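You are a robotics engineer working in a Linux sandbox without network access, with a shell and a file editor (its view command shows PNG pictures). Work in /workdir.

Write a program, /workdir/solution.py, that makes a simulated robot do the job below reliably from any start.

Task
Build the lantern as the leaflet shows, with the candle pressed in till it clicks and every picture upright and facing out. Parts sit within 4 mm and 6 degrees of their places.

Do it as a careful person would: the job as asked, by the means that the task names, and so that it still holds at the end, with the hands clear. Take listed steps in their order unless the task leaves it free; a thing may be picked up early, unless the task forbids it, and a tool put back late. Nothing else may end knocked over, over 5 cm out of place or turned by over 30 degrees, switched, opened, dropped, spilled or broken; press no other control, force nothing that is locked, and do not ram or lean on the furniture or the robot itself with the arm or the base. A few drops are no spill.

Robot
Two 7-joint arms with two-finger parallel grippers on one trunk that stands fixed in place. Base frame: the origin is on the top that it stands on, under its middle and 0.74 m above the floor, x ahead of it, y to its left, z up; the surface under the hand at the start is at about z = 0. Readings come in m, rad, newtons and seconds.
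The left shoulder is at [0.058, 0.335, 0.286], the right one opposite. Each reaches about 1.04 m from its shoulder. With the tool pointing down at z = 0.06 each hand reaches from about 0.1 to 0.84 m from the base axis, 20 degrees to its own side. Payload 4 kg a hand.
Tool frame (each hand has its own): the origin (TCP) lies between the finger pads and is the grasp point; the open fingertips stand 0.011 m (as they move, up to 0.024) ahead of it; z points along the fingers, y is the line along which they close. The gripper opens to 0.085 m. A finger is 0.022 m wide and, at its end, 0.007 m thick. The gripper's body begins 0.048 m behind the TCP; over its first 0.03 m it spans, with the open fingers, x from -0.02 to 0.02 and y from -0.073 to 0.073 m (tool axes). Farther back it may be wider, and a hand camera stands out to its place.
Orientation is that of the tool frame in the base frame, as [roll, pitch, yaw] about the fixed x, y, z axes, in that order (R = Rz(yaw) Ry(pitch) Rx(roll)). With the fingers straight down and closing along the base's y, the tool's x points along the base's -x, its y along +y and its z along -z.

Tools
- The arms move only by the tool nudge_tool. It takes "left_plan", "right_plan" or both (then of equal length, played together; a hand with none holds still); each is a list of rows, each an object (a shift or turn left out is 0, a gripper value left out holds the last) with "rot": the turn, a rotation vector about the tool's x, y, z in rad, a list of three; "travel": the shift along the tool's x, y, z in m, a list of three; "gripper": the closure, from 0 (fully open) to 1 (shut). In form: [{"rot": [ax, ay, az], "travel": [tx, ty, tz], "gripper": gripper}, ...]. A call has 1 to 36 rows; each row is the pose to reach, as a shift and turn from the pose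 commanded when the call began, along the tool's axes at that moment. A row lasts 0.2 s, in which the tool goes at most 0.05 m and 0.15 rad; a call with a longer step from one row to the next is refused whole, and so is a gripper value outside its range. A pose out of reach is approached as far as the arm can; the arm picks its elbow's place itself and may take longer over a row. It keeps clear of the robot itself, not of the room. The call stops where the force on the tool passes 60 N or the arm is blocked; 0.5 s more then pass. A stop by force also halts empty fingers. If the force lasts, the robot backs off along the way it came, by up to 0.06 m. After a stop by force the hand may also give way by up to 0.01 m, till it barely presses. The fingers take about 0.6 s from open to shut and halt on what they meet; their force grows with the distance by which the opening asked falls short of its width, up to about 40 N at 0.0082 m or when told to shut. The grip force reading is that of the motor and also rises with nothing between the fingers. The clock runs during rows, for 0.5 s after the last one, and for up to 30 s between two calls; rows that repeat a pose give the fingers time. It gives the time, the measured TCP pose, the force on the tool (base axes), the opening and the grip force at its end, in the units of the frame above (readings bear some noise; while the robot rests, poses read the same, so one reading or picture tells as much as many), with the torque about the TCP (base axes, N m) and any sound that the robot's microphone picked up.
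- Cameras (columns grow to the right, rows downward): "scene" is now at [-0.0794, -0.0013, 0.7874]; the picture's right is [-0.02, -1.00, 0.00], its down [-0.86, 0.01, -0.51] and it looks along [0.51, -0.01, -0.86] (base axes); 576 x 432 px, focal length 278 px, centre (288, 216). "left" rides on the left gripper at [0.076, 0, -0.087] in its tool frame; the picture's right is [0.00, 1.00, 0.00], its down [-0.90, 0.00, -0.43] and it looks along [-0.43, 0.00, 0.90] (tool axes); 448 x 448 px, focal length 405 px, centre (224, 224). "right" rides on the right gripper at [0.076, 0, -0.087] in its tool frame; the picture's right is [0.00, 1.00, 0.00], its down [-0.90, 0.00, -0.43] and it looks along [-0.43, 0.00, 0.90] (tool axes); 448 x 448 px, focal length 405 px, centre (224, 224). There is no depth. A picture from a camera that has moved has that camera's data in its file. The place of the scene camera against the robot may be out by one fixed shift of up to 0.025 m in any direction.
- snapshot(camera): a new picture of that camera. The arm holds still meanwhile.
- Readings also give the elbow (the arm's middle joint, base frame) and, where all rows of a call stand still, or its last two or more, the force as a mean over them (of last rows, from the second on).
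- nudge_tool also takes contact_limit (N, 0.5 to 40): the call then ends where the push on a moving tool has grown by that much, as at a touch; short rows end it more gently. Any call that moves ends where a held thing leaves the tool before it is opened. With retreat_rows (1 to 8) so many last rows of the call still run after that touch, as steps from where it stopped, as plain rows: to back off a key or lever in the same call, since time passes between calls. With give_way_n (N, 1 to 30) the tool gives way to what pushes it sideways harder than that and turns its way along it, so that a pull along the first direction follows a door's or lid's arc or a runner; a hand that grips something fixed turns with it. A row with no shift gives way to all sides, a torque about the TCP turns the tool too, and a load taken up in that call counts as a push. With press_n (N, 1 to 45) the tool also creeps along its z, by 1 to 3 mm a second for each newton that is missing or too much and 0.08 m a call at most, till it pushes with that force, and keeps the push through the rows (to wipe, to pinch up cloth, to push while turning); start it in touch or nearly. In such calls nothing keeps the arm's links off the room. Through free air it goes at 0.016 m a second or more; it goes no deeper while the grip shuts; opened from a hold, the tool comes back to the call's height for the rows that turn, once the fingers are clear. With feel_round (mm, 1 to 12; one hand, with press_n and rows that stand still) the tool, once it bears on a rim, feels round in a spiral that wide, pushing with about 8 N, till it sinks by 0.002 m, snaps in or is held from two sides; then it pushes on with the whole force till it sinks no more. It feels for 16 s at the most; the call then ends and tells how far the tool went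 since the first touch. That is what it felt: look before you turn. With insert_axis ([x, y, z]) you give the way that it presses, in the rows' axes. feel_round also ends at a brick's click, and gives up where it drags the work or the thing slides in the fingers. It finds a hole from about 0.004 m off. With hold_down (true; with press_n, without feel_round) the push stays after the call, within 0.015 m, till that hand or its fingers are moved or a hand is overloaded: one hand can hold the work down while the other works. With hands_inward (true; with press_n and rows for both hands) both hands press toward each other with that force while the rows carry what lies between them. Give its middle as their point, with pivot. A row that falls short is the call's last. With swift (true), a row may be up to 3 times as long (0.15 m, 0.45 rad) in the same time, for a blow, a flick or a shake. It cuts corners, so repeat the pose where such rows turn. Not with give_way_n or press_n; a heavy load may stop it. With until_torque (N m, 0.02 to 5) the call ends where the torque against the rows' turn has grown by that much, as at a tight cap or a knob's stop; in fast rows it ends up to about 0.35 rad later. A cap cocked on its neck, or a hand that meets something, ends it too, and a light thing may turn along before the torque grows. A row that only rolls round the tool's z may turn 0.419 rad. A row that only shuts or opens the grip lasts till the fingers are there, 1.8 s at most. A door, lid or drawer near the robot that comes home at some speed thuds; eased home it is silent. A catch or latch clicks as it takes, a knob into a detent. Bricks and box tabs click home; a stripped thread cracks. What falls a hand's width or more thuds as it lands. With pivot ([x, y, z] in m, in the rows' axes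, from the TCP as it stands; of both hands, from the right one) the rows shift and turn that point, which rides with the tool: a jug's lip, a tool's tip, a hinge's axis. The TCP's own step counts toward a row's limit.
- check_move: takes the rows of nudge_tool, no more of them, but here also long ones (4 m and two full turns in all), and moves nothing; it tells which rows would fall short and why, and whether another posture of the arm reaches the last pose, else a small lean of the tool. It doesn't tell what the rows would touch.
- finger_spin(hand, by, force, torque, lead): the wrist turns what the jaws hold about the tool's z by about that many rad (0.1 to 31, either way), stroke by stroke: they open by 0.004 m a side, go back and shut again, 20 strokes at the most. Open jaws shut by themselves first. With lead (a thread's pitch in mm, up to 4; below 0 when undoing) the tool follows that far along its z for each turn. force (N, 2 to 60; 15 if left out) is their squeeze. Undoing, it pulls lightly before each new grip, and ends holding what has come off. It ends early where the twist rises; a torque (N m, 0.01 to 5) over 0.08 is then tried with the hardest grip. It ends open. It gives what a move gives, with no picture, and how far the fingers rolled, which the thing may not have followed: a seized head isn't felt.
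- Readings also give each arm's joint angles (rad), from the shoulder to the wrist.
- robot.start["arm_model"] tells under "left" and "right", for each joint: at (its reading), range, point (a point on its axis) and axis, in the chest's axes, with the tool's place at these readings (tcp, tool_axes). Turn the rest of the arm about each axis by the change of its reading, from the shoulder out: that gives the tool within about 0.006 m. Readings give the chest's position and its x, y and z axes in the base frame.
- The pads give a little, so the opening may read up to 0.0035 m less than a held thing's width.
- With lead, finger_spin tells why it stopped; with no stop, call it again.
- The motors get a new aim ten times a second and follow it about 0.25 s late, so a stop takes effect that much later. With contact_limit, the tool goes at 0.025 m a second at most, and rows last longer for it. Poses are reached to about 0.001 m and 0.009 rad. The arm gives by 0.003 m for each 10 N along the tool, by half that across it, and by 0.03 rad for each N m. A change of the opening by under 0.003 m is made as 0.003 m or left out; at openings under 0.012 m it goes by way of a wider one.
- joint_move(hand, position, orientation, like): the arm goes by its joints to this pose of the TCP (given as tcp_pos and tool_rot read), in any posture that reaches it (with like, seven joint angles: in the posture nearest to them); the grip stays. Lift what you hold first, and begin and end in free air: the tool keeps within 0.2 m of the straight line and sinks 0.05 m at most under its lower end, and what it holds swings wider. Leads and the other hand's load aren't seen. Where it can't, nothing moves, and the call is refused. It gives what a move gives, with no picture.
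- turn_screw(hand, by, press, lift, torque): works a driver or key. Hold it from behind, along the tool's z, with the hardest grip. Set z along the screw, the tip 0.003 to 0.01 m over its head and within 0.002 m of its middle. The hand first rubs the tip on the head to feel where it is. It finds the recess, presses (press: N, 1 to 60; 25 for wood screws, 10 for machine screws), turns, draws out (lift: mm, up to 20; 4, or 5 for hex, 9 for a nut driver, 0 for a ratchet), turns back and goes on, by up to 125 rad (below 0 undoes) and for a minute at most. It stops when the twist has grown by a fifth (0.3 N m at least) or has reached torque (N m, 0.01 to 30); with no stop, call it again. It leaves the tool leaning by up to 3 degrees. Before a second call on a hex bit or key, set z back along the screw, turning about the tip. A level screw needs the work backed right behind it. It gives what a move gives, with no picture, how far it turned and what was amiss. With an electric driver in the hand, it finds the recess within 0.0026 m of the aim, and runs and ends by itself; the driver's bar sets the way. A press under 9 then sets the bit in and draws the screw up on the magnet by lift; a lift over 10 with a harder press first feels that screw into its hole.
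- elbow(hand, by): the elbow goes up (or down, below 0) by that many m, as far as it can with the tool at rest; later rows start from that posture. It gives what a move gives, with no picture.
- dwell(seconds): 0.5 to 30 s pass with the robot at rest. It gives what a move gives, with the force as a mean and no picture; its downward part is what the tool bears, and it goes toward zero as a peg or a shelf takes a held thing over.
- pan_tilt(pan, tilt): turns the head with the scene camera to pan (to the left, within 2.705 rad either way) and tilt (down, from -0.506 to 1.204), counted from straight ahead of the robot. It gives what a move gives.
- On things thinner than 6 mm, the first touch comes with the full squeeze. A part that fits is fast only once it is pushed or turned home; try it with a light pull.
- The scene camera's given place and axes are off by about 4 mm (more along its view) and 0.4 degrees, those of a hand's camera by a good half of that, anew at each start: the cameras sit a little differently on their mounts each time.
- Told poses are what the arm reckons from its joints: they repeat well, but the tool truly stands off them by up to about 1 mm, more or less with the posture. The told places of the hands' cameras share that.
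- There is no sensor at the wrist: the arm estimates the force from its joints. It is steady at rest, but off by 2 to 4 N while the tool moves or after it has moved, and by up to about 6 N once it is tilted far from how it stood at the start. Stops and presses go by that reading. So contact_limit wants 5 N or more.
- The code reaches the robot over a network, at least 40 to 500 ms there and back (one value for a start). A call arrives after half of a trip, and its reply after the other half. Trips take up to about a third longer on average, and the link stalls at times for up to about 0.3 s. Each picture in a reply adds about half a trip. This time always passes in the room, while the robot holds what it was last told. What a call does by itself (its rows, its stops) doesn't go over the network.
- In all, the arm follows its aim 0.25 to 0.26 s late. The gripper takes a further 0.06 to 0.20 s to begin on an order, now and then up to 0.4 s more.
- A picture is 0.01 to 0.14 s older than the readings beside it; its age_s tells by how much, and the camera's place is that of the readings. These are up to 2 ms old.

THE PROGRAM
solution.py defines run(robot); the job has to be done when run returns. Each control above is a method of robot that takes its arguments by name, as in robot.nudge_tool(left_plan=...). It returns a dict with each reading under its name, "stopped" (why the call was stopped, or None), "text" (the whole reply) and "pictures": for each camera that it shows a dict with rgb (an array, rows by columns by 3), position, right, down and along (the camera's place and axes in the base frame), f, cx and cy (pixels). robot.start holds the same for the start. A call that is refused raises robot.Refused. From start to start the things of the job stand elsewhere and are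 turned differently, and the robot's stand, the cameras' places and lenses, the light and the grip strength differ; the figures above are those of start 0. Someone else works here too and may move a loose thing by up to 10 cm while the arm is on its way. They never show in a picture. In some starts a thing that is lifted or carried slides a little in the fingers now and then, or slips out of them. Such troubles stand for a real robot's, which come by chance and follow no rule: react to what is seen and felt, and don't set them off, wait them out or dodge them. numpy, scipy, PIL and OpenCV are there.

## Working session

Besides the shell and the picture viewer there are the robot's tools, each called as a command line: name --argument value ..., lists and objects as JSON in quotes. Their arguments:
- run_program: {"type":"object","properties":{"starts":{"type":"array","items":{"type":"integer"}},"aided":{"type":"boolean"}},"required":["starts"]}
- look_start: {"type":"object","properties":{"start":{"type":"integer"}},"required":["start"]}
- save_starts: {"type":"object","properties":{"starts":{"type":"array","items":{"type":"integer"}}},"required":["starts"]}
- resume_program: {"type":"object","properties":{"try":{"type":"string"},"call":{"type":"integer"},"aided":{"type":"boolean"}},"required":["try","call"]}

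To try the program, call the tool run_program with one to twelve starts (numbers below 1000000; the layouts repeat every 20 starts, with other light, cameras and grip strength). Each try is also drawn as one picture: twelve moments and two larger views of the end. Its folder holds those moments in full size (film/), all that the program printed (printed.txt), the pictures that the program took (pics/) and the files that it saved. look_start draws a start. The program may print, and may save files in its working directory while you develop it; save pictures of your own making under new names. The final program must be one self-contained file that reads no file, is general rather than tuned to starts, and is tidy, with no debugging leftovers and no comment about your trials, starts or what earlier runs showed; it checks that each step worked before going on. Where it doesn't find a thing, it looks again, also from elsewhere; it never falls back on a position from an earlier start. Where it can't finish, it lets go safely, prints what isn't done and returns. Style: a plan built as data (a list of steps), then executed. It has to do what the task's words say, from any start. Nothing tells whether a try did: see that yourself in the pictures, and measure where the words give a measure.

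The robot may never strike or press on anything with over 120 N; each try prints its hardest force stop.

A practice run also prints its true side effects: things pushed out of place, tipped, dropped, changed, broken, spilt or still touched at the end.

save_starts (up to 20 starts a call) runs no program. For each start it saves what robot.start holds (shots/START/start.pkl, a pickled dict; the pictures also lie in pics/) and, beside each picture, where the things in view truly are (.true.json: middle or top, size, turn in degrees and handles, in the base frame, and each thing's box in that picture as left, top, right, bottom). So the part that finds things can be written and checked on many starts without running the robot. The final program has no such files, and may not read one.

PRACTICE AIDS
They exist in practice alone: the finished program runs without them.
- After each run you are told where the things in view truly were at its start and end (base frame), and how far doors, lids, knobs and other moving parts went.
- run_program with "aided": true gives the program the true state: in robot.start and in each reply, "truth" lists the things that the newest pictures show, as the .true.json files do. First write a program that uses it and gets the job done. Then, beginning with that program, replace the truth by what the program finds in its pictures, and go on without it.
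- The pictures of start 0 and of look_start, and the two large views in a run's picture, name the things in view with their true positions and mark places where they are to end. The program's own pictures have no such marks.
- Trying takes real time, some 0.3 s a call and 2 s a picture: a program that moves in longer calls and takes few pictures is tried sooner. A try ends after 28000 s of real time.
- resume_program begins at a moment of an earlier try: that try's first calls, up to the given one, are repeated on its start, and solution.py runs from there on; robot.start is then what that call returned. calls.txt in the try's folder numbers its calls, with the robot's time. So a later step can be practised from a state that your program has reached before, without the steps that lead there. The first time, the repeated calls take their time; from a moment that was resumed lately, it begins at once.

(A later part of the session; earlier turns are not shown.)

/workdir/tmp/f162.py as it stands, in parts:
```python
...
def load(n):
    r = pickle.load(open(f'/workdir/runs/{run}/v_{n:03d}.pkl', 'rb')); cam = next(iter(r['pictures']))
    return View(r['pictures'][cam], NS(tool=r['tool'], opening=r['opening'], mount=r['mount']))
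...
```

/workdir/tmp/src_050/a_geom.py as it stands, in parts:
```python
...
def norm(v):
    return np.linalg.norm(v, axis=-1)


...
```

run_program --starts '[212,213,214,215,216,217,218,219,220,221,222,223]'

```text
start 212: the program ran to its end; ended at 571 s after 298 calls; force stops 0; side effects: none; picture: runs/050_start212/film.png
truly, at the start (base frame, m): grooved post middle [0.275, 0.175, 0.062], turned -90.0 degrees; grooved post middle [0.275, 0.25, 0.062], turned -90.0 degrees; grooved post middle [0.395, 0.175, 0.062], turned -90.0 degrees; grooved post middle [0.395, 0.25, 0.062], turned -90.0 degrees; picture panel middle [0.267, -0.25, 0.052], turned -90.0 degrees; picture panel middle [0.267, -0.375, 0.052], turned -90.0 degrees; picture panel middle [0.397, -0.25, 0.052], turned -90.0 degrees; picture panel middle [0.397, -0.375, 0.052], turned -90.0 degrees; lantern roof middle [0.415, 0.07, 0.042], turned -90.0 degrees; electric candle middle [0.26, 0.05, 0.035], turned -90.0 degrees; lantern base middle [0.335, -0.09, 0.025], turned -90.0 degrees; lantern leaflet middle [0.625, -0.09, 0.133], turned -90.0 degrees; lantern kit board middle [0.345, -0.09, 0.013], turned -90.0 degrees
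truly, at the end (base frame, m): grooved post middle [0.293, -0.132, 0.07], turned -90.0 degrees; grooved post middle [0.293, -0.048, 0.07], turned -179.0 degrees; picture panel middle [0.293, -0.091, 0.078], turned -90.0 degrees; lantern roof middle [0.334, -0.091, 0.15], turned -180.0 degrees
The lantern is built.

start 213: the program ran to its end; ended at 548 s after 282 calls; force stops 0; side effects: none; picture: runs/050_start213/film.png
truly, at the start (base frame, m): grooved post middle [0.225, 0.225, 0.062], turned -90.0 degrees; grooved post middle [0.225, 0.3, 0.062], turned -90.0 degrees; grooved post middle [0.345, 0.225, 0.062], turned -90.0 degrees; grooved post middle [0.345, 0.3, 0.062], turned -90.0 degrees; picture panel middle [0.216, -0.2, 0.052], turned -90.0 degrees; picture panel middle [0.216, -0.325, 0.052], turned -90.0 degrees; picture panel middle [0.346, -0.2, 0.052], turned -90.0 degrees; picture panel middle [0.346, -0.325, 0.052], turned -90.0 degrees; lantern roof middle [0.365, 0.12, 0.042], turned -90.0 degrees; electric candle middle [0.21, 0.1, 0.035], turned -90.0 degrees; lantern leaflet middle [0.575, -0.04, 0.133], turned -90.0 degrees; lantern base middle [0.285, -0.04, 0.025], turned -90.0 degrees; lantern kit board middle [0.295, -0.04, 0.013], turned -90.0 degrees
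truly, at the end (base frame, m): grooved post middle [0.243, -0.082, 0.07], turned -90.0 degrees; grooved post middle [0.243, 0.002, 0.07], turned -180.0 degrees; picture panel middle [0.243, -0.04, 0.078], turned -90.0 degrees; lantern roof middle [0.286, -0.039, 0.15], turned 180.0 degrees; lantern leaflet middle [0.575, -0.04, 0.133], turned -90.0 degrees; lantern base middle [0.285, -0.04, 0.025], turned -90.0 degrees; lantern kit board middle [0.295, -0.04, 0.013], turned -90.0 degrees
The lantern is built.

start 214: the program ran to its end; ended at 692 s after 308 calls; force stops 0; side effects: none; picture: runs/050_start214/film.png
truly, at the start (base frame, m): grooved post middle [0.275, 0.175, 0.062], turned -90.0 degrees; grooved post middle [0.275, 0.25, 0.062], turned -90.0 degrees; grooved post middle [0.395, 0.175, 0.062], turned -90.0 degrees; grooved post middle [0.395, 0.25, 0.062], turned -90.0 degrees; picture panel middle [0.267, -0.25, 0.052], turned -90.0 degrees; picture panel middle [0.267, -0.375, 0.052], turned -90.0 degrees; picture panel middle [0.397, -0.25, 0.052], turned -90.0 degrees; picture panel middle [0.397, -0.375, 0.052], turned -90.0 degrees; lantern roof middle [0.415, 0.07, 0.042], turned -90.0 degrees; electric candle middle [0.26, 0.05, 0.035], turned -90.0 degrees; lantern leaflet middle [0.625, -0.09, 0.133], turned -90.0 degrees; lantern base middle [0.335, -0.09, 0.025], turned -90.0 degrees; lantern kit board middle [0.345, -0.09, 0.013], turned -90.0 degrees
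truly, at the end (base frame, m): grooved post middle [0.293, -0.132, 0.07], turned -90.0 degrees; grooved post middle [0.293, -0.048, 0.07], turned -179.0 degrees; picture panel middle [0.293, -0.09, 0.078], turned -90.0 degrees; lantern roof middle [0.336, -0.089, 0.15], turned 180.0 degrees; lantern base middle [0.335, -0.09, 0.025], turned -90.0 degrees
The lantern is built.

start 215: the program ran to its end; ended at 609 s after 293 calls; force stops 0; side effects: none; picture: runs/050_start215/film.png
truly, at the start (base frame, m): grooved post middle [0.225, 0.225, 0.062], turned -90.0 degrees; grooved post middle [0.225, 0.3, 0.062], turned -90.0 degrees; grooved post middle [0.345, 0.225, 0.062], turned -90.0 degrees; grooved post middle [0.345, 0.3, 0.062], turned -90.0 degrees; picture panel middle [0.216, -0.2, 0.052], turned -90.0 degrees; picture panel middle [0.216, -0.325, 0.052], turned -90.0 degrees; picture panel middle [0.346, -0.2, 0.052], turned -90.0 degrees; picture panel middle [0.346, -0.325, 0.052], turned -90.0 degrees; lantern roof middle [0.365, 0.12, 0.042], turned -90.0 degrees; electric candle middle [0.21, 0.1, 0.035], turned -90.0 degrees; lantern leaflet middle [0.575, -0.04, 0.133], turned -90.0 degrees; lantern base middle [0.285, -0.04, 0.025], turned -90.0 degrees; lantern kit board middle [0.295, -0.04, 0.013], turned -90.0 degrees
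truly, at the end (base frame, m): grooved post middle [0.243, -0.082, 0.07], turned -90.0 degrees; grooved post middle [0.243, 0.002, 0.07], turned -180.0 degrees; picture panel middle [0.243, -0.04, 0.078], turned -90.0 degrees; lantern roof middle [0.285, -0.04, 0.15], turned 180.0 degrees; lantern leaflet middle [0.575, -0.04, 0.133], turned -90.0 degrees; lantern base middle [0.285, -0.04, 0.025], turned -90.0 degrees; lantern kit board middle [0.295, -0.04, 0.013], turned -90.0 degrees
The lantern is built.

start 216: the program ran to its end; ended at 872 s after 360 calls; force stops 0; side effects: none; picture: runs/050_start216/film.png
truly, at the start (base frame, m): grooved post middle [0.225, 0.225, 0.062], turned -90.0 degrees; grooved post middle [0.225, 0.3, 0.062], turned -90.0 degrees; grooved post middle [0.345, 0.225, 0.062], turned -90.0 degrees; grooved post middle [0.345, 0.3, 0.062], turned -90.0 degrees; picture panel middle [0.216, -0.2, 0.052], turned -90.0 degrees; picture panel middle [0.217, -0.325, 0.052], turned -90.0 degrees; picture panel middle [0.346, -0.2, 0.052], turned -90.0 degrees; picture panel middle [0.347, -0.325, 0.052], turned -90.0 degrees; lantern roof middle [0.365, 0.12, 0.042], turned -90.0 degrees; electric candle middle [0.21, 0.1, 0.035], turned -90.0 degrees; lantern leaflet middle [0.575, -0.04, 0.133], turned -90.0 degrees; lantern base middle [0.285, -0.04, 0.025], turned -90.0 degrees; lantern kit board middle [0.295, -0.04, 0.013], turned -90.0 degrees
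truly, at the end (base frame, m): grooved post middle [0.243, -0.082, 0.07], turned -90.0 degrees; grooved post middle [0.243, 0.002, 0.07], turned 180.0 degrees; picture panel middle [0.243, -0.041, 0.078], turned -90.0 degrees; lantern roof middle [0.285, -0.041, 0.15], turned -180.0 degrees; lantern leaflet middle [0.575, -0.04, 0.133], turned -90.0 degrees; lantern base middle [0.285, -0.04, 0.025], turned -90.0 degrees; lantern kit board middle [0.295, -0.04, 0.013], turned -90.0 degrees
back right post: the post slipped out of the left hand.
The lantern is built.

start 217: the program ran to its end; ended at 591 s after 282 calls; force stops 0; side effects: none; picture: runs/050_start217/film.png
truly, at the start (base frame, m): grooved post middle [0.225, 0.225, 0.062], turned -90.0 degrees; grooved post middle [0.225, 0.3, 0.062], turned -90.0 degrees; grooved post middle [0.345, 0.225, 0.062], turned -90.0 degrees; grooved post middle [0.345, 0.3, 0.062], turned -90.0 degrees; picture panel middle [0.216, -0.2, 0.052], turned -90.0 degrees; picture panel middle [0.217, -0.325, 0.052], turned -90.0 degrees; picture panel middle [0.346, -0.2, 0.052], turned -90.0 degrees; picture panel middle [0.347, -0.325, 0.052], turned -90.0 degrees; lantern roof middle [0.365, 0.12, 0.042], turned -90.0 degrees; electric candle middle [0.21, 0.1, 0.035], turned -90.0 degrees; lantern leaflet middle [0.575, -0.04, 0.133], turned -90.0 degrees; lantern base middle [0.285, -0.04, 0.025], turned -90.0 degrees; lantern kit board middle [0.295, -0.04, 0.013], turned -90.0 degrees
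truly, at the end (base frame, m): grooved post middle [0.243, -0.082, 0.07], turned -90.0 degrees; grooved post middle [0.243, 0.002, 0.07], turned -180.0 degrees; picture panel middle [0.243, -0.04, 0.078], turned -90.0 degrees; lantern roof middle [0.285, -0.04, 0.15], turned -180.0 degrees; lantern leaflet middle [0.575, -0.04, 0.133], turned -90.0 degrees; lantern base middle [0.285, -0.04, 0.025], turned -90.0 degrees; lantern kit board middle [0.295, -0.04, 0.013], turned -90.0 degrees
The lantern is built.

start 218: the program ran to its end; ended at 602 s after 310 calls; force stops 0; side effects: none; picture: runs/050_start218/film.png
truly, at the start (base frame, m): grooved post middle [0.225, 0.225, 0.062], turned -90.0 degrees; grooved post middle [0.225, 0.3, 0.062], turned -90.0 degrees; grooved post middle [0.345, 0.225, 0.062], turned -90.0 degrees; grooved post middle [0.345, 0.3, 0.062], turned -90.0 degrees; picture panel middle [0.216, -0.2, 0.052], turned -90.0 degrees; picture panel middle [0.217, -0.325, 0.052], turned -90.0 degrees; picture panel middle [0.346, -0.2, 0.052], turned -90.0 degrees; picture panel middle [0.347, -0.325, 0.052], turned -90.0 degrees; lantern roof middle [0.365, 0.12, 0.042], turned -90.0 degrees; electric candle middle [0.21, 0.1, 0.035], turned -90.0 degrees; lantern leaflet middle [0.575, -0.04, 0.133], turned -90.0 degrees; lantern base middle [0.285, -0.04, 0.025], turned -90.0 degrees; lantern kit board middle [0.295, -0.04, 0.013], turned -90.0 degrees
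truly, at the end (base frame, m): grooved post middle [0.243, -0.082, 0.07], turned -90.0 degrees; picture panel middle [0.243, -0.039, 0.078], turned -90.0 degrees; lantern roof middle [0.285, -0.04, 0.15], turned -180.0 degrees; lantern leaflet middle [0.575, -0.04, 0.133], turned -90.0 degrees; lantern base middle [0.285, -0.04, 0.025], turned -90.0 degrees; lantern kit board middle [0.295, -0.04, 0.013], turned -90.0 degrees
The lantern is built.

start 219: the program ran to its end; ended at 676 s after 302 calls; force stops 0; side effects: none; picture: runs/050_start219/film.png
truly, at the start (base frame, m): grooved post middle [0.225, 0.225, 0.062], turned -90.0 degrees; grooved post middle [0.225, 0.3, 0.062], turned -90.0 degrees; grooved post middle [0.345, 0.225, 0.062], turned -90.0 degrees; grooved post middle [0.345, 0.3, 0.062], turned -90.0 degrees; picture panel middle [0.216, -0.2, 0.052], turned -90.0 degrees; picture panel middle [0.216, -0.325, 0.052], turned -90.0 degrees; picture panel middle [0.346, -0.2, 0.052], turned -90.0 degrees; picture panel middle [0.346, -0.325, 0.052], turned -90.0 degrees; lantern roof middle [0.365, 0.12, 0.042], turned -90.0 degrees; electric candle middle [0.21, 0.1, 0.035], turned -90.0 degrees; lantern leaflet middle [0.575, -0.04, 0.133], turned -90.0 degrees; lantern base middle [0.285, -0.04, 0.025], turned -90.0 degrees; lantern kit board middle [0.295, -0.04, 0.013], turned -90.0 degrees
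truly, at the end (base frame, m): grooved post middle [0.243, 0.002, 0.07], turned -179.0 degrees; grooved post middle [0.243, -0.082, 0.07], turned -89.0 degrees; picture panel middle [0.243, -0.041, 0.078], turned -90.0 degrees; lantern roof middle [0.286, -0.041, 0.15], turned -180.0 degrees; lantern leaflet middle [0.575, -0.04, 0.133], turned -90.0 degrees; lantern base middle [0.285, -0.04, 0.025], turned -90.0 degrees; lantern kit board middle [0.295, -0.04, 0.013], turned -90.0 degrees
The lantern is built.

start 220: the program ran to its end; ended at 615 s after 290 calls; force stops 0; side effects: none; picture: runs/050_start220/film.png
truly, at the start (base frame, m): grooved post middle [0.275, 0.225, 0.062], turned -90.0 degrees; grooved post middle [0.275, 0.3, 0.062], turned -90.0 degrees; grooved post middle [0.395, 0.225, 0.062], turned -90.0 degrees; grooved post middle [0.395, 0.3, 0.062], turned -90.0 degrees; picture panel middle [0.266, -0.2, 0.052], turned -90.0 degrees; picture panel middle [0.267, -0.325, 0.052], turned -90.0 degrees; picture panel middle [0.396, -0.2, 0.052], turned -90.0 degrees; picture panel middle [0.397, -0.325, 0.052], turned -90.0 degrees; lantern roof middle [0.415, 0.12, 0.042], turned -90.0 degrees; electric candle middle [0.26, 0.1, 0.035], turned -90.0 degrees; lantern leaflet middle [0.633, -0.043, 0.133], turned -89.0 degrees; lantern base middle [0.335, -0.04, 0.025], turned -90.0 degrees; lantern kit board middle [0.345, -0.04, 0.013], turned -90.0 degrees
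truly, at the end (base frame, m): grooved post middle [0.293, -0.082, 0.07], turned -90.0 degrees; grooved post middle [0.293, 0.002, 0.07], turned -180.0 degrees; picture panel middle [0.293, -0.04, 0.078], turned -90.0 degrees; lantern roof middle [0.335, -0.039, 0.15], turned 180.0 degrees; lantern base middle [0.335, -0.04, 0.025], turned -90.0 degrees; lantern kit board middle [0.345, -0.04, 0.013], turned -90.0 degrees; lantern leaflet middle [0.633, -0.043, 0.133], turned -89.0 degrees
The lantern is built.

start 221: the program ran to its end; ended at 652 s after 280 calls; force stops 0; side effects: none; picture: runs/050_start221/film.png
truly, at the start (base frame, m): grooved post middle [0.275, 0.275, 0.062], turned -90.0 degrees; grooved post middle [0.275, 0.35, 0.062], turned -90.0 degrees; grooved post middle [0.395, 0.275, 0.062], turned -90.0 degrees; grooved post middle [0.395, 0.35, 0.062], turned -90.0 degrees; picture panel middle [0.266, -0.15, 0.052], turned -90.0 degrees; picture panel middle [0.266, -0.275, 0.052], turned -90.0 degrees; picture panel middle [0.396, -0.15, 0.052], turned -90.0 degrees; picture panel middle [0.396, -0.275, 0.052], turned -90.0 degrees; lantern roof middle [0.415, 0.17, 0.042], turned -90.0 degrees; electric candle middle [0.26, 0.15, 0.035], turned -90.0 degrees; lantern base middle [0.335, 0.01, 0.025], turned -90.0 degrees; lantern kit board middle [0.345, 0.01, 0.013], turned -90.0 degrees; lantern leaflet middle [0.633, -0.027, 0.133], turned -90.0 degrees
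truly, at the end (base frame, m): grooved post middle [0.293, 0.052, 0.07], turned 179.0 degrees; grooved post middle [0.292, -0.032, 0.07], turned -90.0 degrees; picture panel middle [0.292, 0.01, 0.078], turned -90.0 degrees; lantern roof middle [0.336, 0.009, 0.15], turned 180.0 degrees; lantern base middle [0.335, 0.01, 0.025], turned -90.0 degrees; lantern kit board middle [0.345, 0.01, 0.013], turned -90.0 degrees; lantern leaflet middle [0.633, -0.027, 0.133], turned -90.0 degrees
The lantern is built.

start 222: the program ran to its end; ended at 666 s after 292 calls; force stops 0; side effects: none; picture: runs/050_start222/film.png
truly, at the start (base frame, m): grooved post middle [0.225, 0.225, 0.062], turned -90.0 degrees; grooved post middle [0.225, 0.3, 0.062], turned -90.0 degrees; grooved post middle [0.345, 0.225, 0.062], turned -90.0 degrees; grooved post middle [0.345, 0.3, 0.062], turned -90.0 degrees; picture panel middle [0.216, -0.2, 0.052], turned -90.0 degrees; picture panel middle [0.217, -0.325, 0.052], turned -90.0 degrees; picture panel middle [0.346, -0.2, 0.052], turned -90.0 degrees; picture panel middle [0.347, -0.325, 0.052], turned -90.0 degrees; lantern roof middle [0.365, 0.12, 0.042], turned -90.0 degrees; electric candle middle [0.21, 0.1, 0.035], turned -90.0 degrees; lantern base middle [0.285, -0.04, 0.025], turned -90.0 degrees; lantern leaflet middle [0.583, -0.06, 0.133], turned -88.0 degrees; lantern kit board middle [0.295, -0.04, 0.013], turned -90.0 degrees
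truly, at the end (base frame, m): grooved post middle [0.243, -0.082, 0.07], turned -90.0 degrees; grooved post middle [0.243, 0.002, 0.07], turned -179.0 degrees; picture panel middle [0.243, -0.04, 0.078], turned -90.0 degrees; lantern roof middle [0.285, -0.04, 0.15], turned -180.0 degrees; lantern base middle [0.285, -0.04, 0.025], turned -90.0 degrees; lantern kit board middle [0.295, -0.04, 0.013], turned -90.0 degrees; lantern leaflet middle [0.583, -0.06, 0.133], turned -88.0 degrees
The lantern is built.

start 223: the program ran to its end; ended at 696 s after 327 calls; force stops 0; side effects: none; picture: runs/050_start223/film.png
truly, at the start (base frame, m): grooved post middle [0.275, 0.125, 0.062], turned -90.0 degrees; grooved post middle [0.275, 0.2, 0.062], turned -90.0 degrees; grooved post middle [0.395, 0.125, 0.062], turned -90.0 degrees; grooved post middle [0.395, 0.2, 0.062], turned -90.0 degrees; picture panel middle [0.267, -0.3, 0.052], turned -90.0 degrees; picture panel middle [0.267, -0.425, 0.052], turned -90.0 degrees; picture panel middle [0.397, -0.3, 0.052], turned -90.0 degrees; picture panel middle [0.397, -0.425, 0.052], turned -90.0 degrees; lantern roof middle [0.415, 0.02, 0.042], turned -90.0 degrees; electric candle middle [0.26, 0.0, 0.035], turned -90.0 degrees; lantern leaflet middle [0.638, -0.144, 0.133], turned -90.0 degrees; lantern base middle [0.335, -0.14, 0.025], turned -90.0 degrees; lantern kit board middle [0.345, -0.14, 0.013], turned -90.0 degrees
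truly, at the end (base frame, m): grooved post middle [0.293, -0.098, 0.07], turned -180.0 degrees; grooved post middle [0.293, -0.182, 0.07], turned -90.0 degrees; picture panel middle [0.293, -0.139, 0.078], turned -90.0 degrees; lantern roof middle [0.335, -0.138, 0.15], turned -180.0 degrees
back panel: the panel slipped out of the right hand.
The lantern is built.
```

```bash
cd /workdir; cat dev/pics.py; ls runs/050_start212; ls runs/050_start212/pics | head -6; ls runs/050_start212/pics | wc -l; grep -v nudge_tool runs/050_start212/calls.txt | tail -5; grep -i -h -E "snap$|heard|click" runs/050_start212/* 2>/dev/null | head; cat runs/050_start216/printed.txt
```

```text
import sys, os
from PIL import Image, ImageDraw
S = int(os.environ.get('S', 320)); C = int(os.environ.get('C', 4)); ims = []
for a in sys.argv[1:]:
    if 'start' in a: d = f'/workdir/runs/{a}/pics/'; continue
    f = next(x for x in os.listdir(d) if x.startswith(a + '_') and x.endswith('png'))
    im = Image.open(d + f).convert('RGB').resize((S, S)); ImageDraw.Draw(im).text((4, 4), d[-13:-6] + ' ' + f, fill=(255, 0, 255)); ims.append(im)
W = Image.new('RGB', (C * S, -(-len(ims) // C) * S))
for i, im in enumerate(ims): W.paste(im, (i % C * S, i // C * S))
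W.save('/workdir/tmp/z.png')
calls.txt
film
film.png
pics
printed.txt
solution.py
000_left.json
000_left.png
000_right.json
000_right.png
000_scene.json
000_scene.png
148
286 552.4 s snapshot
288 556.9 s snapshot
290 558.4 s snapshot
297 567.3 s snapshot
298 571.3 s joint_move
    """The line to the robot; it keeps the last readings and what has been heard."""
        self.robot, self.readings, self.clicked = robot, robot.start, False
        heard = [line for line in reply["text"].splitlines() if line.startswith("heard")]
        self.clicked |= any("snap" in line or "click" in line for line in heard)
        kind, self.link.clicked = part.kind, False
            if height() < 0.45 * kind.lead or (kind.name == "candle" and self.link.clicked):
        """Whether the pictures show a part home in its seat; the candle must have clicked."""
                and (part.kind.name != "candle" or self.link.clicked)
back right post: the post slipped out of the left hand.
The lantern is built.
```

```bash
cd /workdir && cat runs/050_start212/pics/297_left.json | head -c 900; echo; cat > dev/audit.py <<'EOF'
# python dev/audit.py RUN... : per try, the candle, each wall seen from outside (rectified), and the last picture
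import sys, glob, json, os, numpy as np, cv2
from PIL import Image, ImageDraw
BASES = {0: (.335, -.04), 1: (.335, .01), 3: (.335, -.14)}
for k in (6, 7, 10, 12, 14): BASES[k] = (.335, -.09)
for k in (2, 8, 9, 11, 13, 15, 16, 17, 18, 19): BASES[k] = (.285, -.04)
rows = []; S = 150
for run in sys.argv[1:]:
    run, *xy = run.split(':'); d = '/workdir/runs/' + run + '/pics/'
    c = np.array(list(map(float, xy)) or BASES[int(run.split('start')[1]) % 20]); P = []
    for f in sorted(glob.glob(d + '*.json'), key=lambda f: int(os.path.basename(f).split('_')[0])):
        if 'scene' in f or 'true' in f: continue
        j = json.load(open(f)); j = j.get('camera', j) if isinstance(j.get('camera'), dict) else j
        R = np.array([j[k] for k in ('right', 'down', 'along')]); p = np.array(j['position'])
        x, z = -0.903 * R[1] - 0.43 * R[2], -0.43 * R[1] + 0.903 * R[2]
        P.append((f[:-5] + '.png', p, R, j['f'], j['cx'], j['cy'], p - 0.076 * x + 0.087 * z))
    def warp(q, corners):
        s = (np.array(corners) - q[1]) @ q[2].T; px = q[3] * s[:, :2] / s[:, 2:] + [q[4], q[5]]
        H = cv2.getPerspectiveTransform(np.float32(px), np.float32([[0, 0], [S, 0], [S, S], [0, S]]))
        im = Image.fromarray(cv2.warpPerspective(np.array(Image.open(q[0]).convert('RGB')), H, (S, S)))
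        ImageDraw.Draw(im).text((2, 2), os.path.basename(q[0])[:-4], fill=(255, 0, 255)); return im
    ims = []
    q = [q for q in P if np.linalg.norm(q[6][:2] - c) < 0.01 and 0.13 < q[6][2] < 0.19][0]
    ims.append(warp(q, [(c[0] + a, c[1] + b, 0.04) for a, b in ((.07, .07), (.07, -.07), (-.07, -.07), (-.07, .07))]))
    for n in ((1, 0), (0, 1), (0, -1), (-1, 0)):
        n = np.array(n); r = np.array([-n[1], n[0]]); m = c + 0.042 * n
        Q = [q for q in P if np.linalg.norm(q[6][:2] - c - 0.112 * n) < 0.025 and 0.19 < q[6][2] < 0.25]
        ims.append(warp(Q[-1], [(*(m + a * r), z) for a, z in ((-.055, .135), (.055, .135), (.055, .025), (-.055, .025))]) if Q else Image.new('RGB', (S, S)))
    ims.append(Image.open(P[-1][0]).convert('RGB').resize((S, S))); ImageDraw.Draw(ims[-1]).text((2, 2), run, fill=(255, 0, 255)); rows.append(ims)
h = -(-len(rows) // 2); W = Image.new('RGB', (S * 12 + 20, S * h))
for i, ims in enumerate(rows):
    for k, im in enumerate(ims): W.paste(im, (i // h * (6 * S + 20) + k * S, i % h * S))
W.save('/workdir/tmp/z.png')
EOF
python dev/audit.py $(cd runs; ls -d 050_*)
```

```text
cat: runs/050_start212/pics/297_left.json: No such file or directory
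```

View /workdir/tmp/z.png

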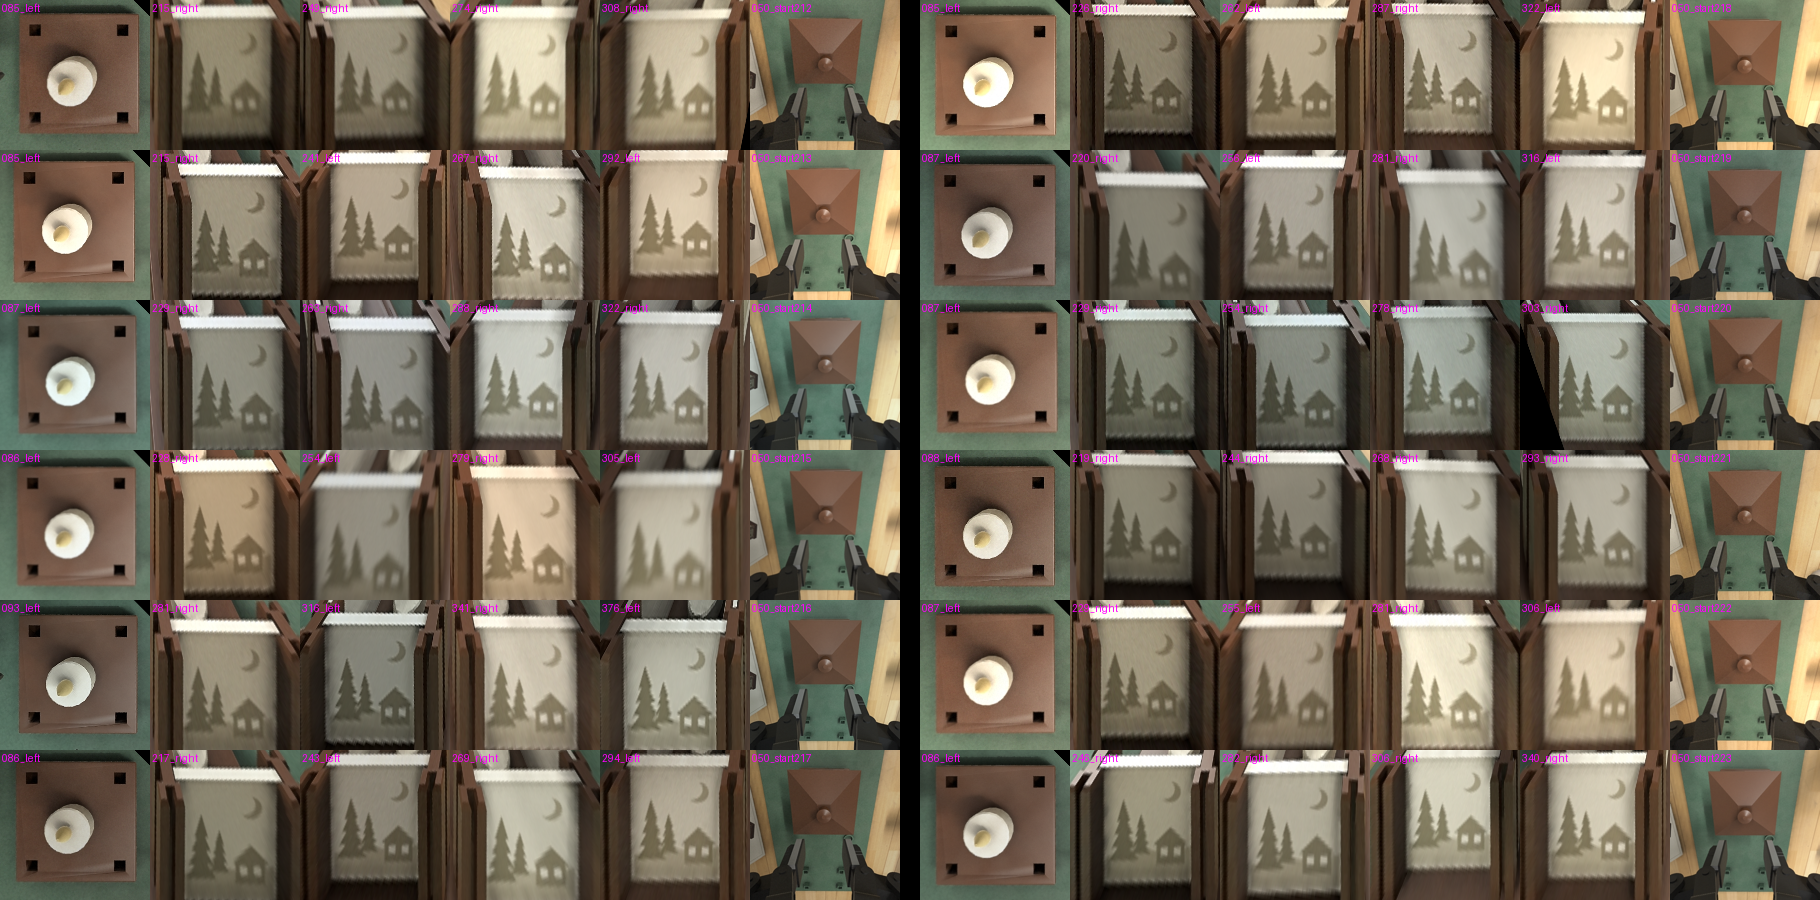

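run_program --starts '[224,225,240,241,243,244,245,260,261,263,264,265]'

```text
start 224: the program ran to its end; ended at 537 s after 293 calls; force stops 0; side effects: none; picture: runs/051_start224/film.png
truly, at the start (base frame, m): grooved post middle [0.225, 0.225, 0.062], turned -90.0 degrees; grooved post middle [0.225, 0.3, 0.062], turned -90.0 degrees; grooved post middle [0.345, 0.225, 0.062], turned -90.0 degrees; grooved post middle [0.345, 0.3, 0.062], turned -90.0 degrees; picture panel middle [0.216, -0.2, 0.052], turned -90.0 degrees; picture panel middle [0.216, -0.325, 0.052], turned -90.0 degrees; picture panel middle [0.346, -0.2, 0.052], turned -90.0 degrees; picture panel middle [0.346, -0.325, 0.052], turned -90.0 degrees; lantern roof middle [0.365, 0.12, 0.042], turned -90.0 degrees; electric candle middle [0.21, 0.1, 0.035], turned -90.0 degrees; lantern leaflet middle [0.581, -0.07, 0.133], turned -92.0 degrees; lantern base middle [0.285, -0.04, 0.025], turned -90.0 degrees; lantern kit board middle [0.295, -0.04, 0.013], turned -90.0 degrees
truly, at the end (base frame, m): grooved post middle [0.243, -0.082, 0.07], turned -90.0 degrees; grooved post middle [0.243, 0.002, 0.07], turned 180.0 degrees; picture panel middle [0.243, -0.04, 0.078], turned -90.0 degrees; lantern roof middle [0.284, -0.041, 0.15], turned 180.0 degrees; lantern base middle [0.285, -0.04, 0.025], turned -90.0 degrees; lantern kit board middle [0.295, -0.04, 0.013], turned -90.0 degrees; lantern leaflet middle [0.581, -0.07, 0.133], turned -92.0 degrees
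The lantern is built.

start 225: the program ran to its end; ended at 628 s after 292 calls; force stops 0; side effects: none; picture: runs/051_start225/film.png
truly, at the start (base frame, m): grooved post middle [0.225, 0.225, 0.062], turned -90.0 degrees; grooved post middle [0.225, 0.3, 0.062], turned -90.0 degrees; grooved post middle [0.345, 0.225, 0.062], turned -90.0 degrees; grooved post middle [0.345, 0.3, 0.062], turned -90.0 degrees; picture panel middle [0.216, -0.2, 0.052], turned -90.0 degrees; picture panel middle [0.216, -0.325, 0.052], turned -90.0 degrees; picture panel middle [0.346, -0.2, 0.052], turned -90.0 degrees; picture panel middle [0.346, -0.325, 0.052], turned -90.0 degrees; lantern roof middle [0.365, 0.12, 0.042], turned -90.0 degrees; electric candle middle [0.21, 0.1, 0.035], turned -90.0 degrees; lantern leaflet middle [0.559, -0.098, 0.133], turned -90.0 degrees; lantern base middle [0.285, -0.04, 0.025], turned -90.0 degrees; lantern kit board middle [0.295, -0.04, 0.013], turned -90.0 degrees
truly, at the end (base frame, m): grooved post middle [0.243, -0.082, 0.07], turned -90.0 degrees; grooved post middle [0.243, 0.002, 0.07], turned -180.0 degrees; picture panel middle [0.243, -0.04, 0.078], turned -90.0 degrees; lantern roof middle [0.285, -0.04, 0.15], turned 180.0 degrees; lantern base middle [0.285, -0.04, 0.025], turned -90.0 degrees; lantern kit board middle [0.295, -0.04, 0.013], turned -90.0 degrees
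The lantern is built.

start 240: the program ran to its end; ended at 532 s after 280 calls; force stops 0; side effects: none; picture: runs/051_start240/film.png
truly, at the start (base frame, m): grooved post middle [0.275, 0.225, 0.062], turned -90.0 degrees; grooved post middle [0.275, 0.3, 0.062], turned -90.0 degrees; grooved post middle [0.395, 0.225, 0.062], turned -90.0 degrees; grooved post middle [0.395, 0.3, 0.062], turned -90.0 degrees; picture panel middle [0.266, -0.2, 0.052], turned -90.0 degrees; picture panel middle [0.267, -0.325, 0.052], turned -90.0 degrees; picture panel middle [0.396, -0.2, 0.052], turned -90.0 degrees; picture panel middle [0.397, -0.325, 0.052], turned -90.0 degrees; lantern roof middle [0.415, 0.12, 0.042], turned -90.0 degrees; electric candle middle [0.26, 0.1, 0.035], turned -90.0 degrees; lantern leaflet middle [0.633, -0.043, 0.133], turned -89.0 degrees; lantern base middle [0.335, -0.04, 0.025], turned -90.0 degrees; lantern kit board middle [0.345, -0.04, 0.013], turned -90.0 degrees
truly, at the end (base frame, m): grooved post middle [0.293, -0.082, 0.07], turned -90.0 degrees; grooved post middle [0.293, 0.002, 0.07], turned -180.0 degrees; picture panel middle [0.293, -0.04, 0.078], turned -90.0 degrees; lantern roof middle [0.335, -0.04, 0.15], turned 180.0 degrees; lantern base middle [0.335, -0.04, 0.025], turned -90.0 degrees; lantern kit board middle [0.345, -0.04, 0.013], turned -90.0 degrees; lantern leaflet middle [0.633, -0.043, 0.133], turned -89.0 degrees
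The lantern is built.

start 241: the program ran to its end; ended at 568 s after 280 calls; force stops 0; side effects: none; picture: runs/051_start241/film.png
truly, at the start (base frame, m): grooved post middle [0.275, 0.275, 0.062], turned -90.0 degrees; grooved post middle [0.275, 0.35, 0.062], turned -90.0 degrees; grooved post middle [0.395, 0.275, 0.062], turned -90.0 degrees; grooved post middle [0.395, 0.35, 0.062], turned -90.0 degrees; picture panel middle [0.266, -0.15, 0.052], turned -90.0 degrees; picture panel middle [0.267, -0.275, 0.052], turned -90.0 degrees; picture panel middle [0.396, -0.15, 0.052], turned -90.0 degrees; picture panel middle [0.397, -0.275, 0.052], turned -90.0 degrees; lantern roof middle [0.415, 0.17, 0.042], turned -90.0 degrees; electric candle middle [0.26, 0.15, 0.035], turned -90.0 degrees; lantern base middle [0.335, 0.01, 0.025], turned -90.0 degrees; lantern kit board middle [0.345, 0.01, 0.013], turned -90.0 degrees; lantern leaflet middle [0.633, -0.027, 0.133], turned -90.0 degrees
truly, at the end (base frame, m): grooved post middle [0.298, -0.026, 0.07], turned -90.0 degrees; grooved post middle [0.298, 0.058, 0.07], turned 179.0 degrees; picture panel middle [0.298, 0.016, 0.078], turned -90.0 degrees; lantern roof middle [0.339, 0.016, 0.15], turned 179.0 degrees; lantern base middle [0.34, 0.015, 0.025], turned -90.0 degrees; lantern kit board middle [0.345, 0.01, 0.013], turned -90.0 degrees; lantern leaflet middle [0.633, -0.027, 0.133], turned -90.0 degrees
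The lantern is built.

start 243: the program ran to its end; ended at 690 s after 300 calls; force stops 0; side effects: none; picture: runs/051_start243/film.png
truly, at the start (base frame, m): grooved post middle [0.275, 0.125, 0.062], turned -90.0 degrees; grooved post middle [0.275, 0.2, 0.062], turned -90.0 degrees; grooved post middle [0.395, 0.125, 0.062], turned -90.0 degrees; grooved post middle [0.395, 0.2, 0.062], turned -90.0 degrees; picture panel middle [0.267, -0.3, 0.052], turned -90.0 degrees; picture panel middle [0.267, -0.425, 0.052], turned -90.0 degrees; picture panel middle [0.397, -0.3, 0.052], turned -90.0 degrees; picture panel middle [0.397, -0.425, 0.052], turned -90.0 degrees; lantern roof middle [0.415, 0.02, 0.042], turned -90.0 degrees; electric candle middle [0.26, 0.0, 0.035], turned -90.0 degrees; lantern leaflet middle [0.638, -0.144, 0.133], turned -90.0 degrees; lantern base middle [0.335, -0.14, 0.025], turned -90.0 degrees; lantern kit board middle [0.345, -0.14, 0.013], turned -90.0 degrees
truly, at the end (base frame, m): grooved post middle [0.293, -0.098, 0.07], turned -180.0 degrees; grooved post middle [0.293, -0.182, 0.07], turned -90.0 degrees; picture panel middle [0.293, -0.14, 0.078], turned -90.0 degrees; lantern roof middle [0.335, -0.14, 0.15], turned -180.0 degrees
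The lantern is built.

start 244: the program ran to its end; ended at 632 s after 300 calls; force stops 0; side effects: none; picture: runs/051_start244/film.png
truly, at the start (base frame, m): grooved post middle [0.225, 0.225, 0.062], turned -90.0 degrees; grooved post middle [0.225, 0.3, 0.062], turned -90.0 degrees; grooved post middle [0.345, 0.225, 0.062], turned -90.0 degrees; grooved post middle [0.345, 0.3, 0.062], turned -90.0 degrees; picture panel middle [0.216, -0.2, 0.052], turned -90.0 degrees; picture panel middle [0.217, -0.325, 0.052], turned -90.0 degrees; picture panel middle [0.346, -0.2, 0.052], turned -90.0 degrees; picture panel middle [0.347, -0.325, 0.052], turned -90.0 degrees; lantern roof middle [0.365, 0.12, 0.042], turned -90.0 degrees; electric candle middle [0.21, 0.1, 0.035], turned -90.0 degrees; lantern leaflet middle [0.582, -0.07, 0.133], turned -92.0 degrees; lantern base middle [0.285, -0.04, 0.025], turned -90.0 degrees; lantern kit board middle [0.295, -0.04, 0.013], turned -90.0 degrees
truly, at the end (base frame, m): grooved post middle [0.243, -0.082, 0.07], turned -90.0 degrees; grooved post middle [0.243, 0.003, 0.07], turned -179.0 degrees; picture panel middle [0.243, -0.04, 0.078], turned -90.0 degrees; lantern roof middle [0.285, -0.04, 0.15], turned -180.0 degrees; lantern base middle [0.285, -0.039, 0.025], turned -90.0 degrees; lantern kit board middle [0.295, -0.04, 0.013], turned -90.0 degrees; lantern leaflet middle [0.582, -0.07, 0.133], turned -92.0 degrees
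The lantern is built.

start 245: the program ran to its end; ended at 593 s after 282 calls; force stops 0; side effects: none; picture: runs/051_start245/film.png
truly, at the start (base frame, m): grooved post middle [0.225, 0.225, 0.062], turned -90.0 degrees; grooved post middle [0.225, 0.3, 0.062], turned -90.0 degrees; grooved post middle [0.345, 0.225, 0.062], turned -90.0 degrees; grooved post middle [0.345, 0.3, 0.062], turned -90.0 degrees; picture panel middle [0.216, -0.2, 0.052], turned -90.0 degrees; picture panel middle [0.217, -0.325, 0.052], turned -90.0 degrees; picture panel middle [0.346, -0.2, 0.052], turned -90.0 degrees; picture panel middle [0.347, -0.325, 0.052], turned -90.0 degrees; lantern roof middle [0.365, 0.12, 0.042], turned -90.0 degrees; electric candle middle [0.21, 0.1, 0.035], turned -90.0 degrees; lantern leaflet middle [0.559, -0.097, 0.133], turned -90.0 degrees; lantern base middle [0.285, -0.04, 0.025], turned -90.0 degrees; lantern kit board middle [0.295, -0.04, 0.013], turned -90.0 degrees
truly, at the end (base frame, m): grooved post middle [0.243, 0.002, 0.07], turned -180.0 degrees; grooved post middle [0.243, -0.082, 0.07], turned -90.0 degrees; picture panel middle [0.243, -0.04, 0.078], turned -90.0 degrees; lantern roof middle [0.285, -0.04, 0.15], turned -180.0 degrees; lantern base middle [0.285, -0.04, 0.025], turned -90.0 degrees; lantern kit board middle [0.295, -0.04, 0.013], turned -90.0 degrees
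The lantern is built.

start 260: the program ran to its end; ended at 566 s after 308 calls; force stops 0; side effects: none; picture: runs/051_start260/film.png
truly, at the start (base frame, m): grooved post middle [0.275, 0.225, 0.062], turned -90.0 degrees; grooved post middle [0.275, 0.3, 0.062], turned -90.0 degrees; grooved post middle [0.395, 0.225, 0.062], turned -90.0 degrees; grooved post middle [0.395, 0.3, 0.062], turned -90.0 degrees; picture panel middle [0.266, -0.2, 0.052], turned -90.0 degrees; picture panel middle [0.266, -0.325, 0.052], turned -90.0 degrees; picture panel middle [0.396, -0.2, 0.052], turned -90.0 degrees; picture panel middle [0.396, -0.325, 0.052], turned -90.0 degrees; lantern roof middle [0.415, 0.12, 0.042], turned -90.0 degrees; electric candle middle [0.26, 0.1, 0.035], turned -90.0 degrees; lantern leaflet middle [0.633, -0.043, 0.133], turned -89.0 degrees; lantern base middle [0.335, -0.04, 0.025], turned -90.0 degrees; lantern kit board middle [0.345, -0.04, 0.013], turned -90.0 degrees
truly, at the end (base frame, m): grooved post middle [0.293, -0.082, 0.07], turned -90.0 degrees; grooved post middle [0.293, 0.002, 0.07], turned -180.0 degrees; picture panel middle [0.293, -0.04, 0.078], turned -90.0 degrees; lantern roof middle [0.336, -0.04, 0.15], turned 180.0 degrees; lantern base middle [0.335, -0.04, 0.025], turned -90.0 degrees; lantern kit board middle [0.345, -0.04, 0.013], turned -90.0 degrees; lantern leaflet middle [0.633, -0.043, 0.133], turned -89.0 degrees
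The lantern is built.

start 261: the program ran to its end; ended at 607 s after 280 calls; force stops 0; side effects: none; picture: runs/051_start261/film.png
truly, at the start (base frame, m): grooved post middle [0.275, 0.275, 0.062], turned -90.0 degrees; grooved post middle [0.275, 0.35, 0.062], turned -90.0 degrees; grooved post middle [0.395, 0.275, 0.062], turned -90.0 degrees; grooved post middle [0.395, 0.35, 0.062], turned -90.0 degrees; picture panel middle [0.266, -0.15, 0.052], turned -90.0 degrees; picture panel middle [0.266, -0.275, 0.052], turned -90.0 degrees; picture panel middle [0.396, -0.15, 0.052], turned -90.0 degrees; picture panel middle [0.396, -0.275, 0.052], turned -90.0 degrees; lantern roof middle [0.415, 0.17, 0.042], turned -90.0 degrees; electric candle middle [0.26, 0.15, 0.035], turned -90.0 degrees; lantern leaflet middle [0.633, -0.027, 0.133], turned -90.0 degrees; lantern base middle [0.335, 0.01, 0.025], turned -90.0 degrees; lantern kit board middle [0.345, 0.01, 0.013], turned -90.0 degrees
truly, at the end (base frame, m): grooved post middle [0.293, 0.052, 0.07], turned -180.0 degrees; grooved post middle [0.293, -0.032, 0.07], turned -90.0 degrees; picture panel middle [0.293, 0.01, 0.078], turned -90.0 degrees; lantern roof middle [0.334, 0.01, 0.15], turned 180.0 degrees; lantern base middle [0.335, 0.01, 0.025], turned -90.0 degrees; lantern kit board middle [0.345, 0.01, 0.013], turned -90.0 degrees; lantern leaflet middle [0.633, -0.027, 0.133], turned -90.0 degrees
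The lantern is built.

start 263: the program ran to its end; ended at 626 s after 300 calls; force stops 0; side effects: none; picture: runs/051_start263/film.png
truly, at the start (base frame, m): grooved post middle [0.275, 0.125, 0.062], turned -90.0 degrees; grooved post middle [0.275, 0.2, 0.062], turned -90.0 degrees; grooved post middle [0.395, 0.125, 0.062], turned -90.0 degrees; grooved post middle [0.395, 0.2, 0.062], turned -90.0 degrees; picture panel middle [0.267, -0.3, 0.052], turned -90.0 degrees; picture panel middle [0.267, -0.425, 0.052], turned -90.0 degrees; picture panel middle [0.397, -0.3, 0.052], turned -90.0 degrees; picture panel middle [0.397, -0.425, 0.052], turned -90.0 degrees; lantern roof middle [0.415, 0.02, 0.042], turned -90.0 degrees; electric candle middle [0.26, 0.0, 0.035], turned -90.0 degrees; lantern leaflet middle [0.638, -0.144, 0.133], turned -90.0 degrees; lantern base middle [0.335, -0.14, 0.025], turned -90.0 degrees; lantern kit board middle [0.345, -0.14, 0.013], turned -90.0 degrees
truly, at the end (base frame, m): grooved post middle [0.293, -0.098, 0.07], turned -180.0 degrees; grooved post middle [0.293, -0.182, 0.07], turned -90.0 degrees; picture panel middle [0.293, -0.141, 0.078], turned -90.0 degrees; lantern roof middle [0.336, -0.14, 0.15], turned -180.0 degrees
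The lantern is built.

start 264: the program ran to its end; ended at 552 s after 292 calls; force stops 0; side effects: none; picture: runs/051_start264/film.png
truly, at the start (base frame, m): grooved post middle [0.225, 0.225, 0.062], turned -90.0 degrees; grooved post middle [0.225, 0.3, 0.062], turned -90.0 degrees; grooved post middle [0.345, 0.225, 0.062], turned -90.0 degrees; grooved post middle [0.345, 0.3, 0.062], turned -90.0 degrees; picture panel middle [0.216, -0.2, 0.052], turned -90.0 degrees; picture panel middle [0.217, -0.325, 0.052], turned -90.0 degrees; picture panel middle [0.346, -0.2, 0.052], turned -90.0 degrees; picture panel middle [0.347, -0.325, 0.052], turned -90.0 degrees; lantern roof middle [0.365, 0.12, 0.042], turned -90.0 degrees; electric candle middle [0.21, 0.1, 0.035], turned -90.0 degrees; lantern leaflet middle [0.582, -0.07, 0.133], turned -92.0 degrees; lantern base middle [0.285, -0.04, 0.025], turned -90.0 degrees; lantern kit board middle [0.295, -0.04, 0.013], turned -90.0 degrees
truly, at the end (base frame, m): grooved post middle [0.243, -0.082, 0.07], turned -90.0 degrees; grooved post middle [0.243, 0.003, 0.07], turned 180.0 degrees; picture panel middle [0.243, -0.039, 0.078], turned -90.0 degrees; lantern roof middle [0.285, -0.04, 0.15], turned -180.0 degrees; lantern base middle [0.285, -0.039, 0.025], turned -90.0 degrees; lantern kit board middle [0.295, -0.04, 0.013], turned -90.0 degrees; lantern leaflet middle [0.582, -0.07, 0.133], turned -92.0 degrees
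The lantern is built.

start 265: the program ran to its end; ended at 596 s after 282 calls; force stops 0; side effects: none; picture: runs/051_start265/film.png
truly, at the start (base frame, m): grooved post middle [0.225, 0.225, 0.062], turned -90.0 degrees; grooved post middle [0.225, 0.3, 0.062], turned -90.0 degrees; grooved post middle [0.345, 0.225, 0.062], turned -90.0 degrees; grooved post middle [0.345, 0.3, 0.062], turned -90.0 degrees; picture panel middle [0.216, -0.2, 0.052], turned -90.0 degrees; picture panel middle [0.217, -0.325, 0.052], turned -90.0 degrees; picture panel middle [0.346, -0.2, 0.052], turned -90.0 degrees; picture panel middle [0.347, -0.325, 0.052], turned -90.0 degrees; lantern roof middle [0.365, 0.12, 0.042], turned -90.0 degrees; electric candle middle [0.21, 0.1, 0.035], turned -90.0 degrees; lantern leaflet middle [0.559, -0.097, 0.133], turned -90.0 degrees; lantern base middle [0.285, -0.04, 0.025], turned -90.0 degrees; lantern kit board middle [0.295, -0.04, 0.013], turned -90.0 degrees
truly, at the end (base frame, m): grooved post middle [0.243, -0.082, 0.07], turned -90.0 degrees; grooved post middle [0.243, 0.002, 0.07], turned -180.0 degrees; picture panel middle [0.243, -0.04, 0.078], turned -90.0 degrees; lantern roof middle [0.286, -0.04, 0.15], turned 180.0 degrees; lantern base middle [0.285, -0.04, 0.025], turned -90.0 degrees; lantern kit board middle [0.295, -0.04, 0.013], turned -90.0 degrees
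The lantern is built.
```

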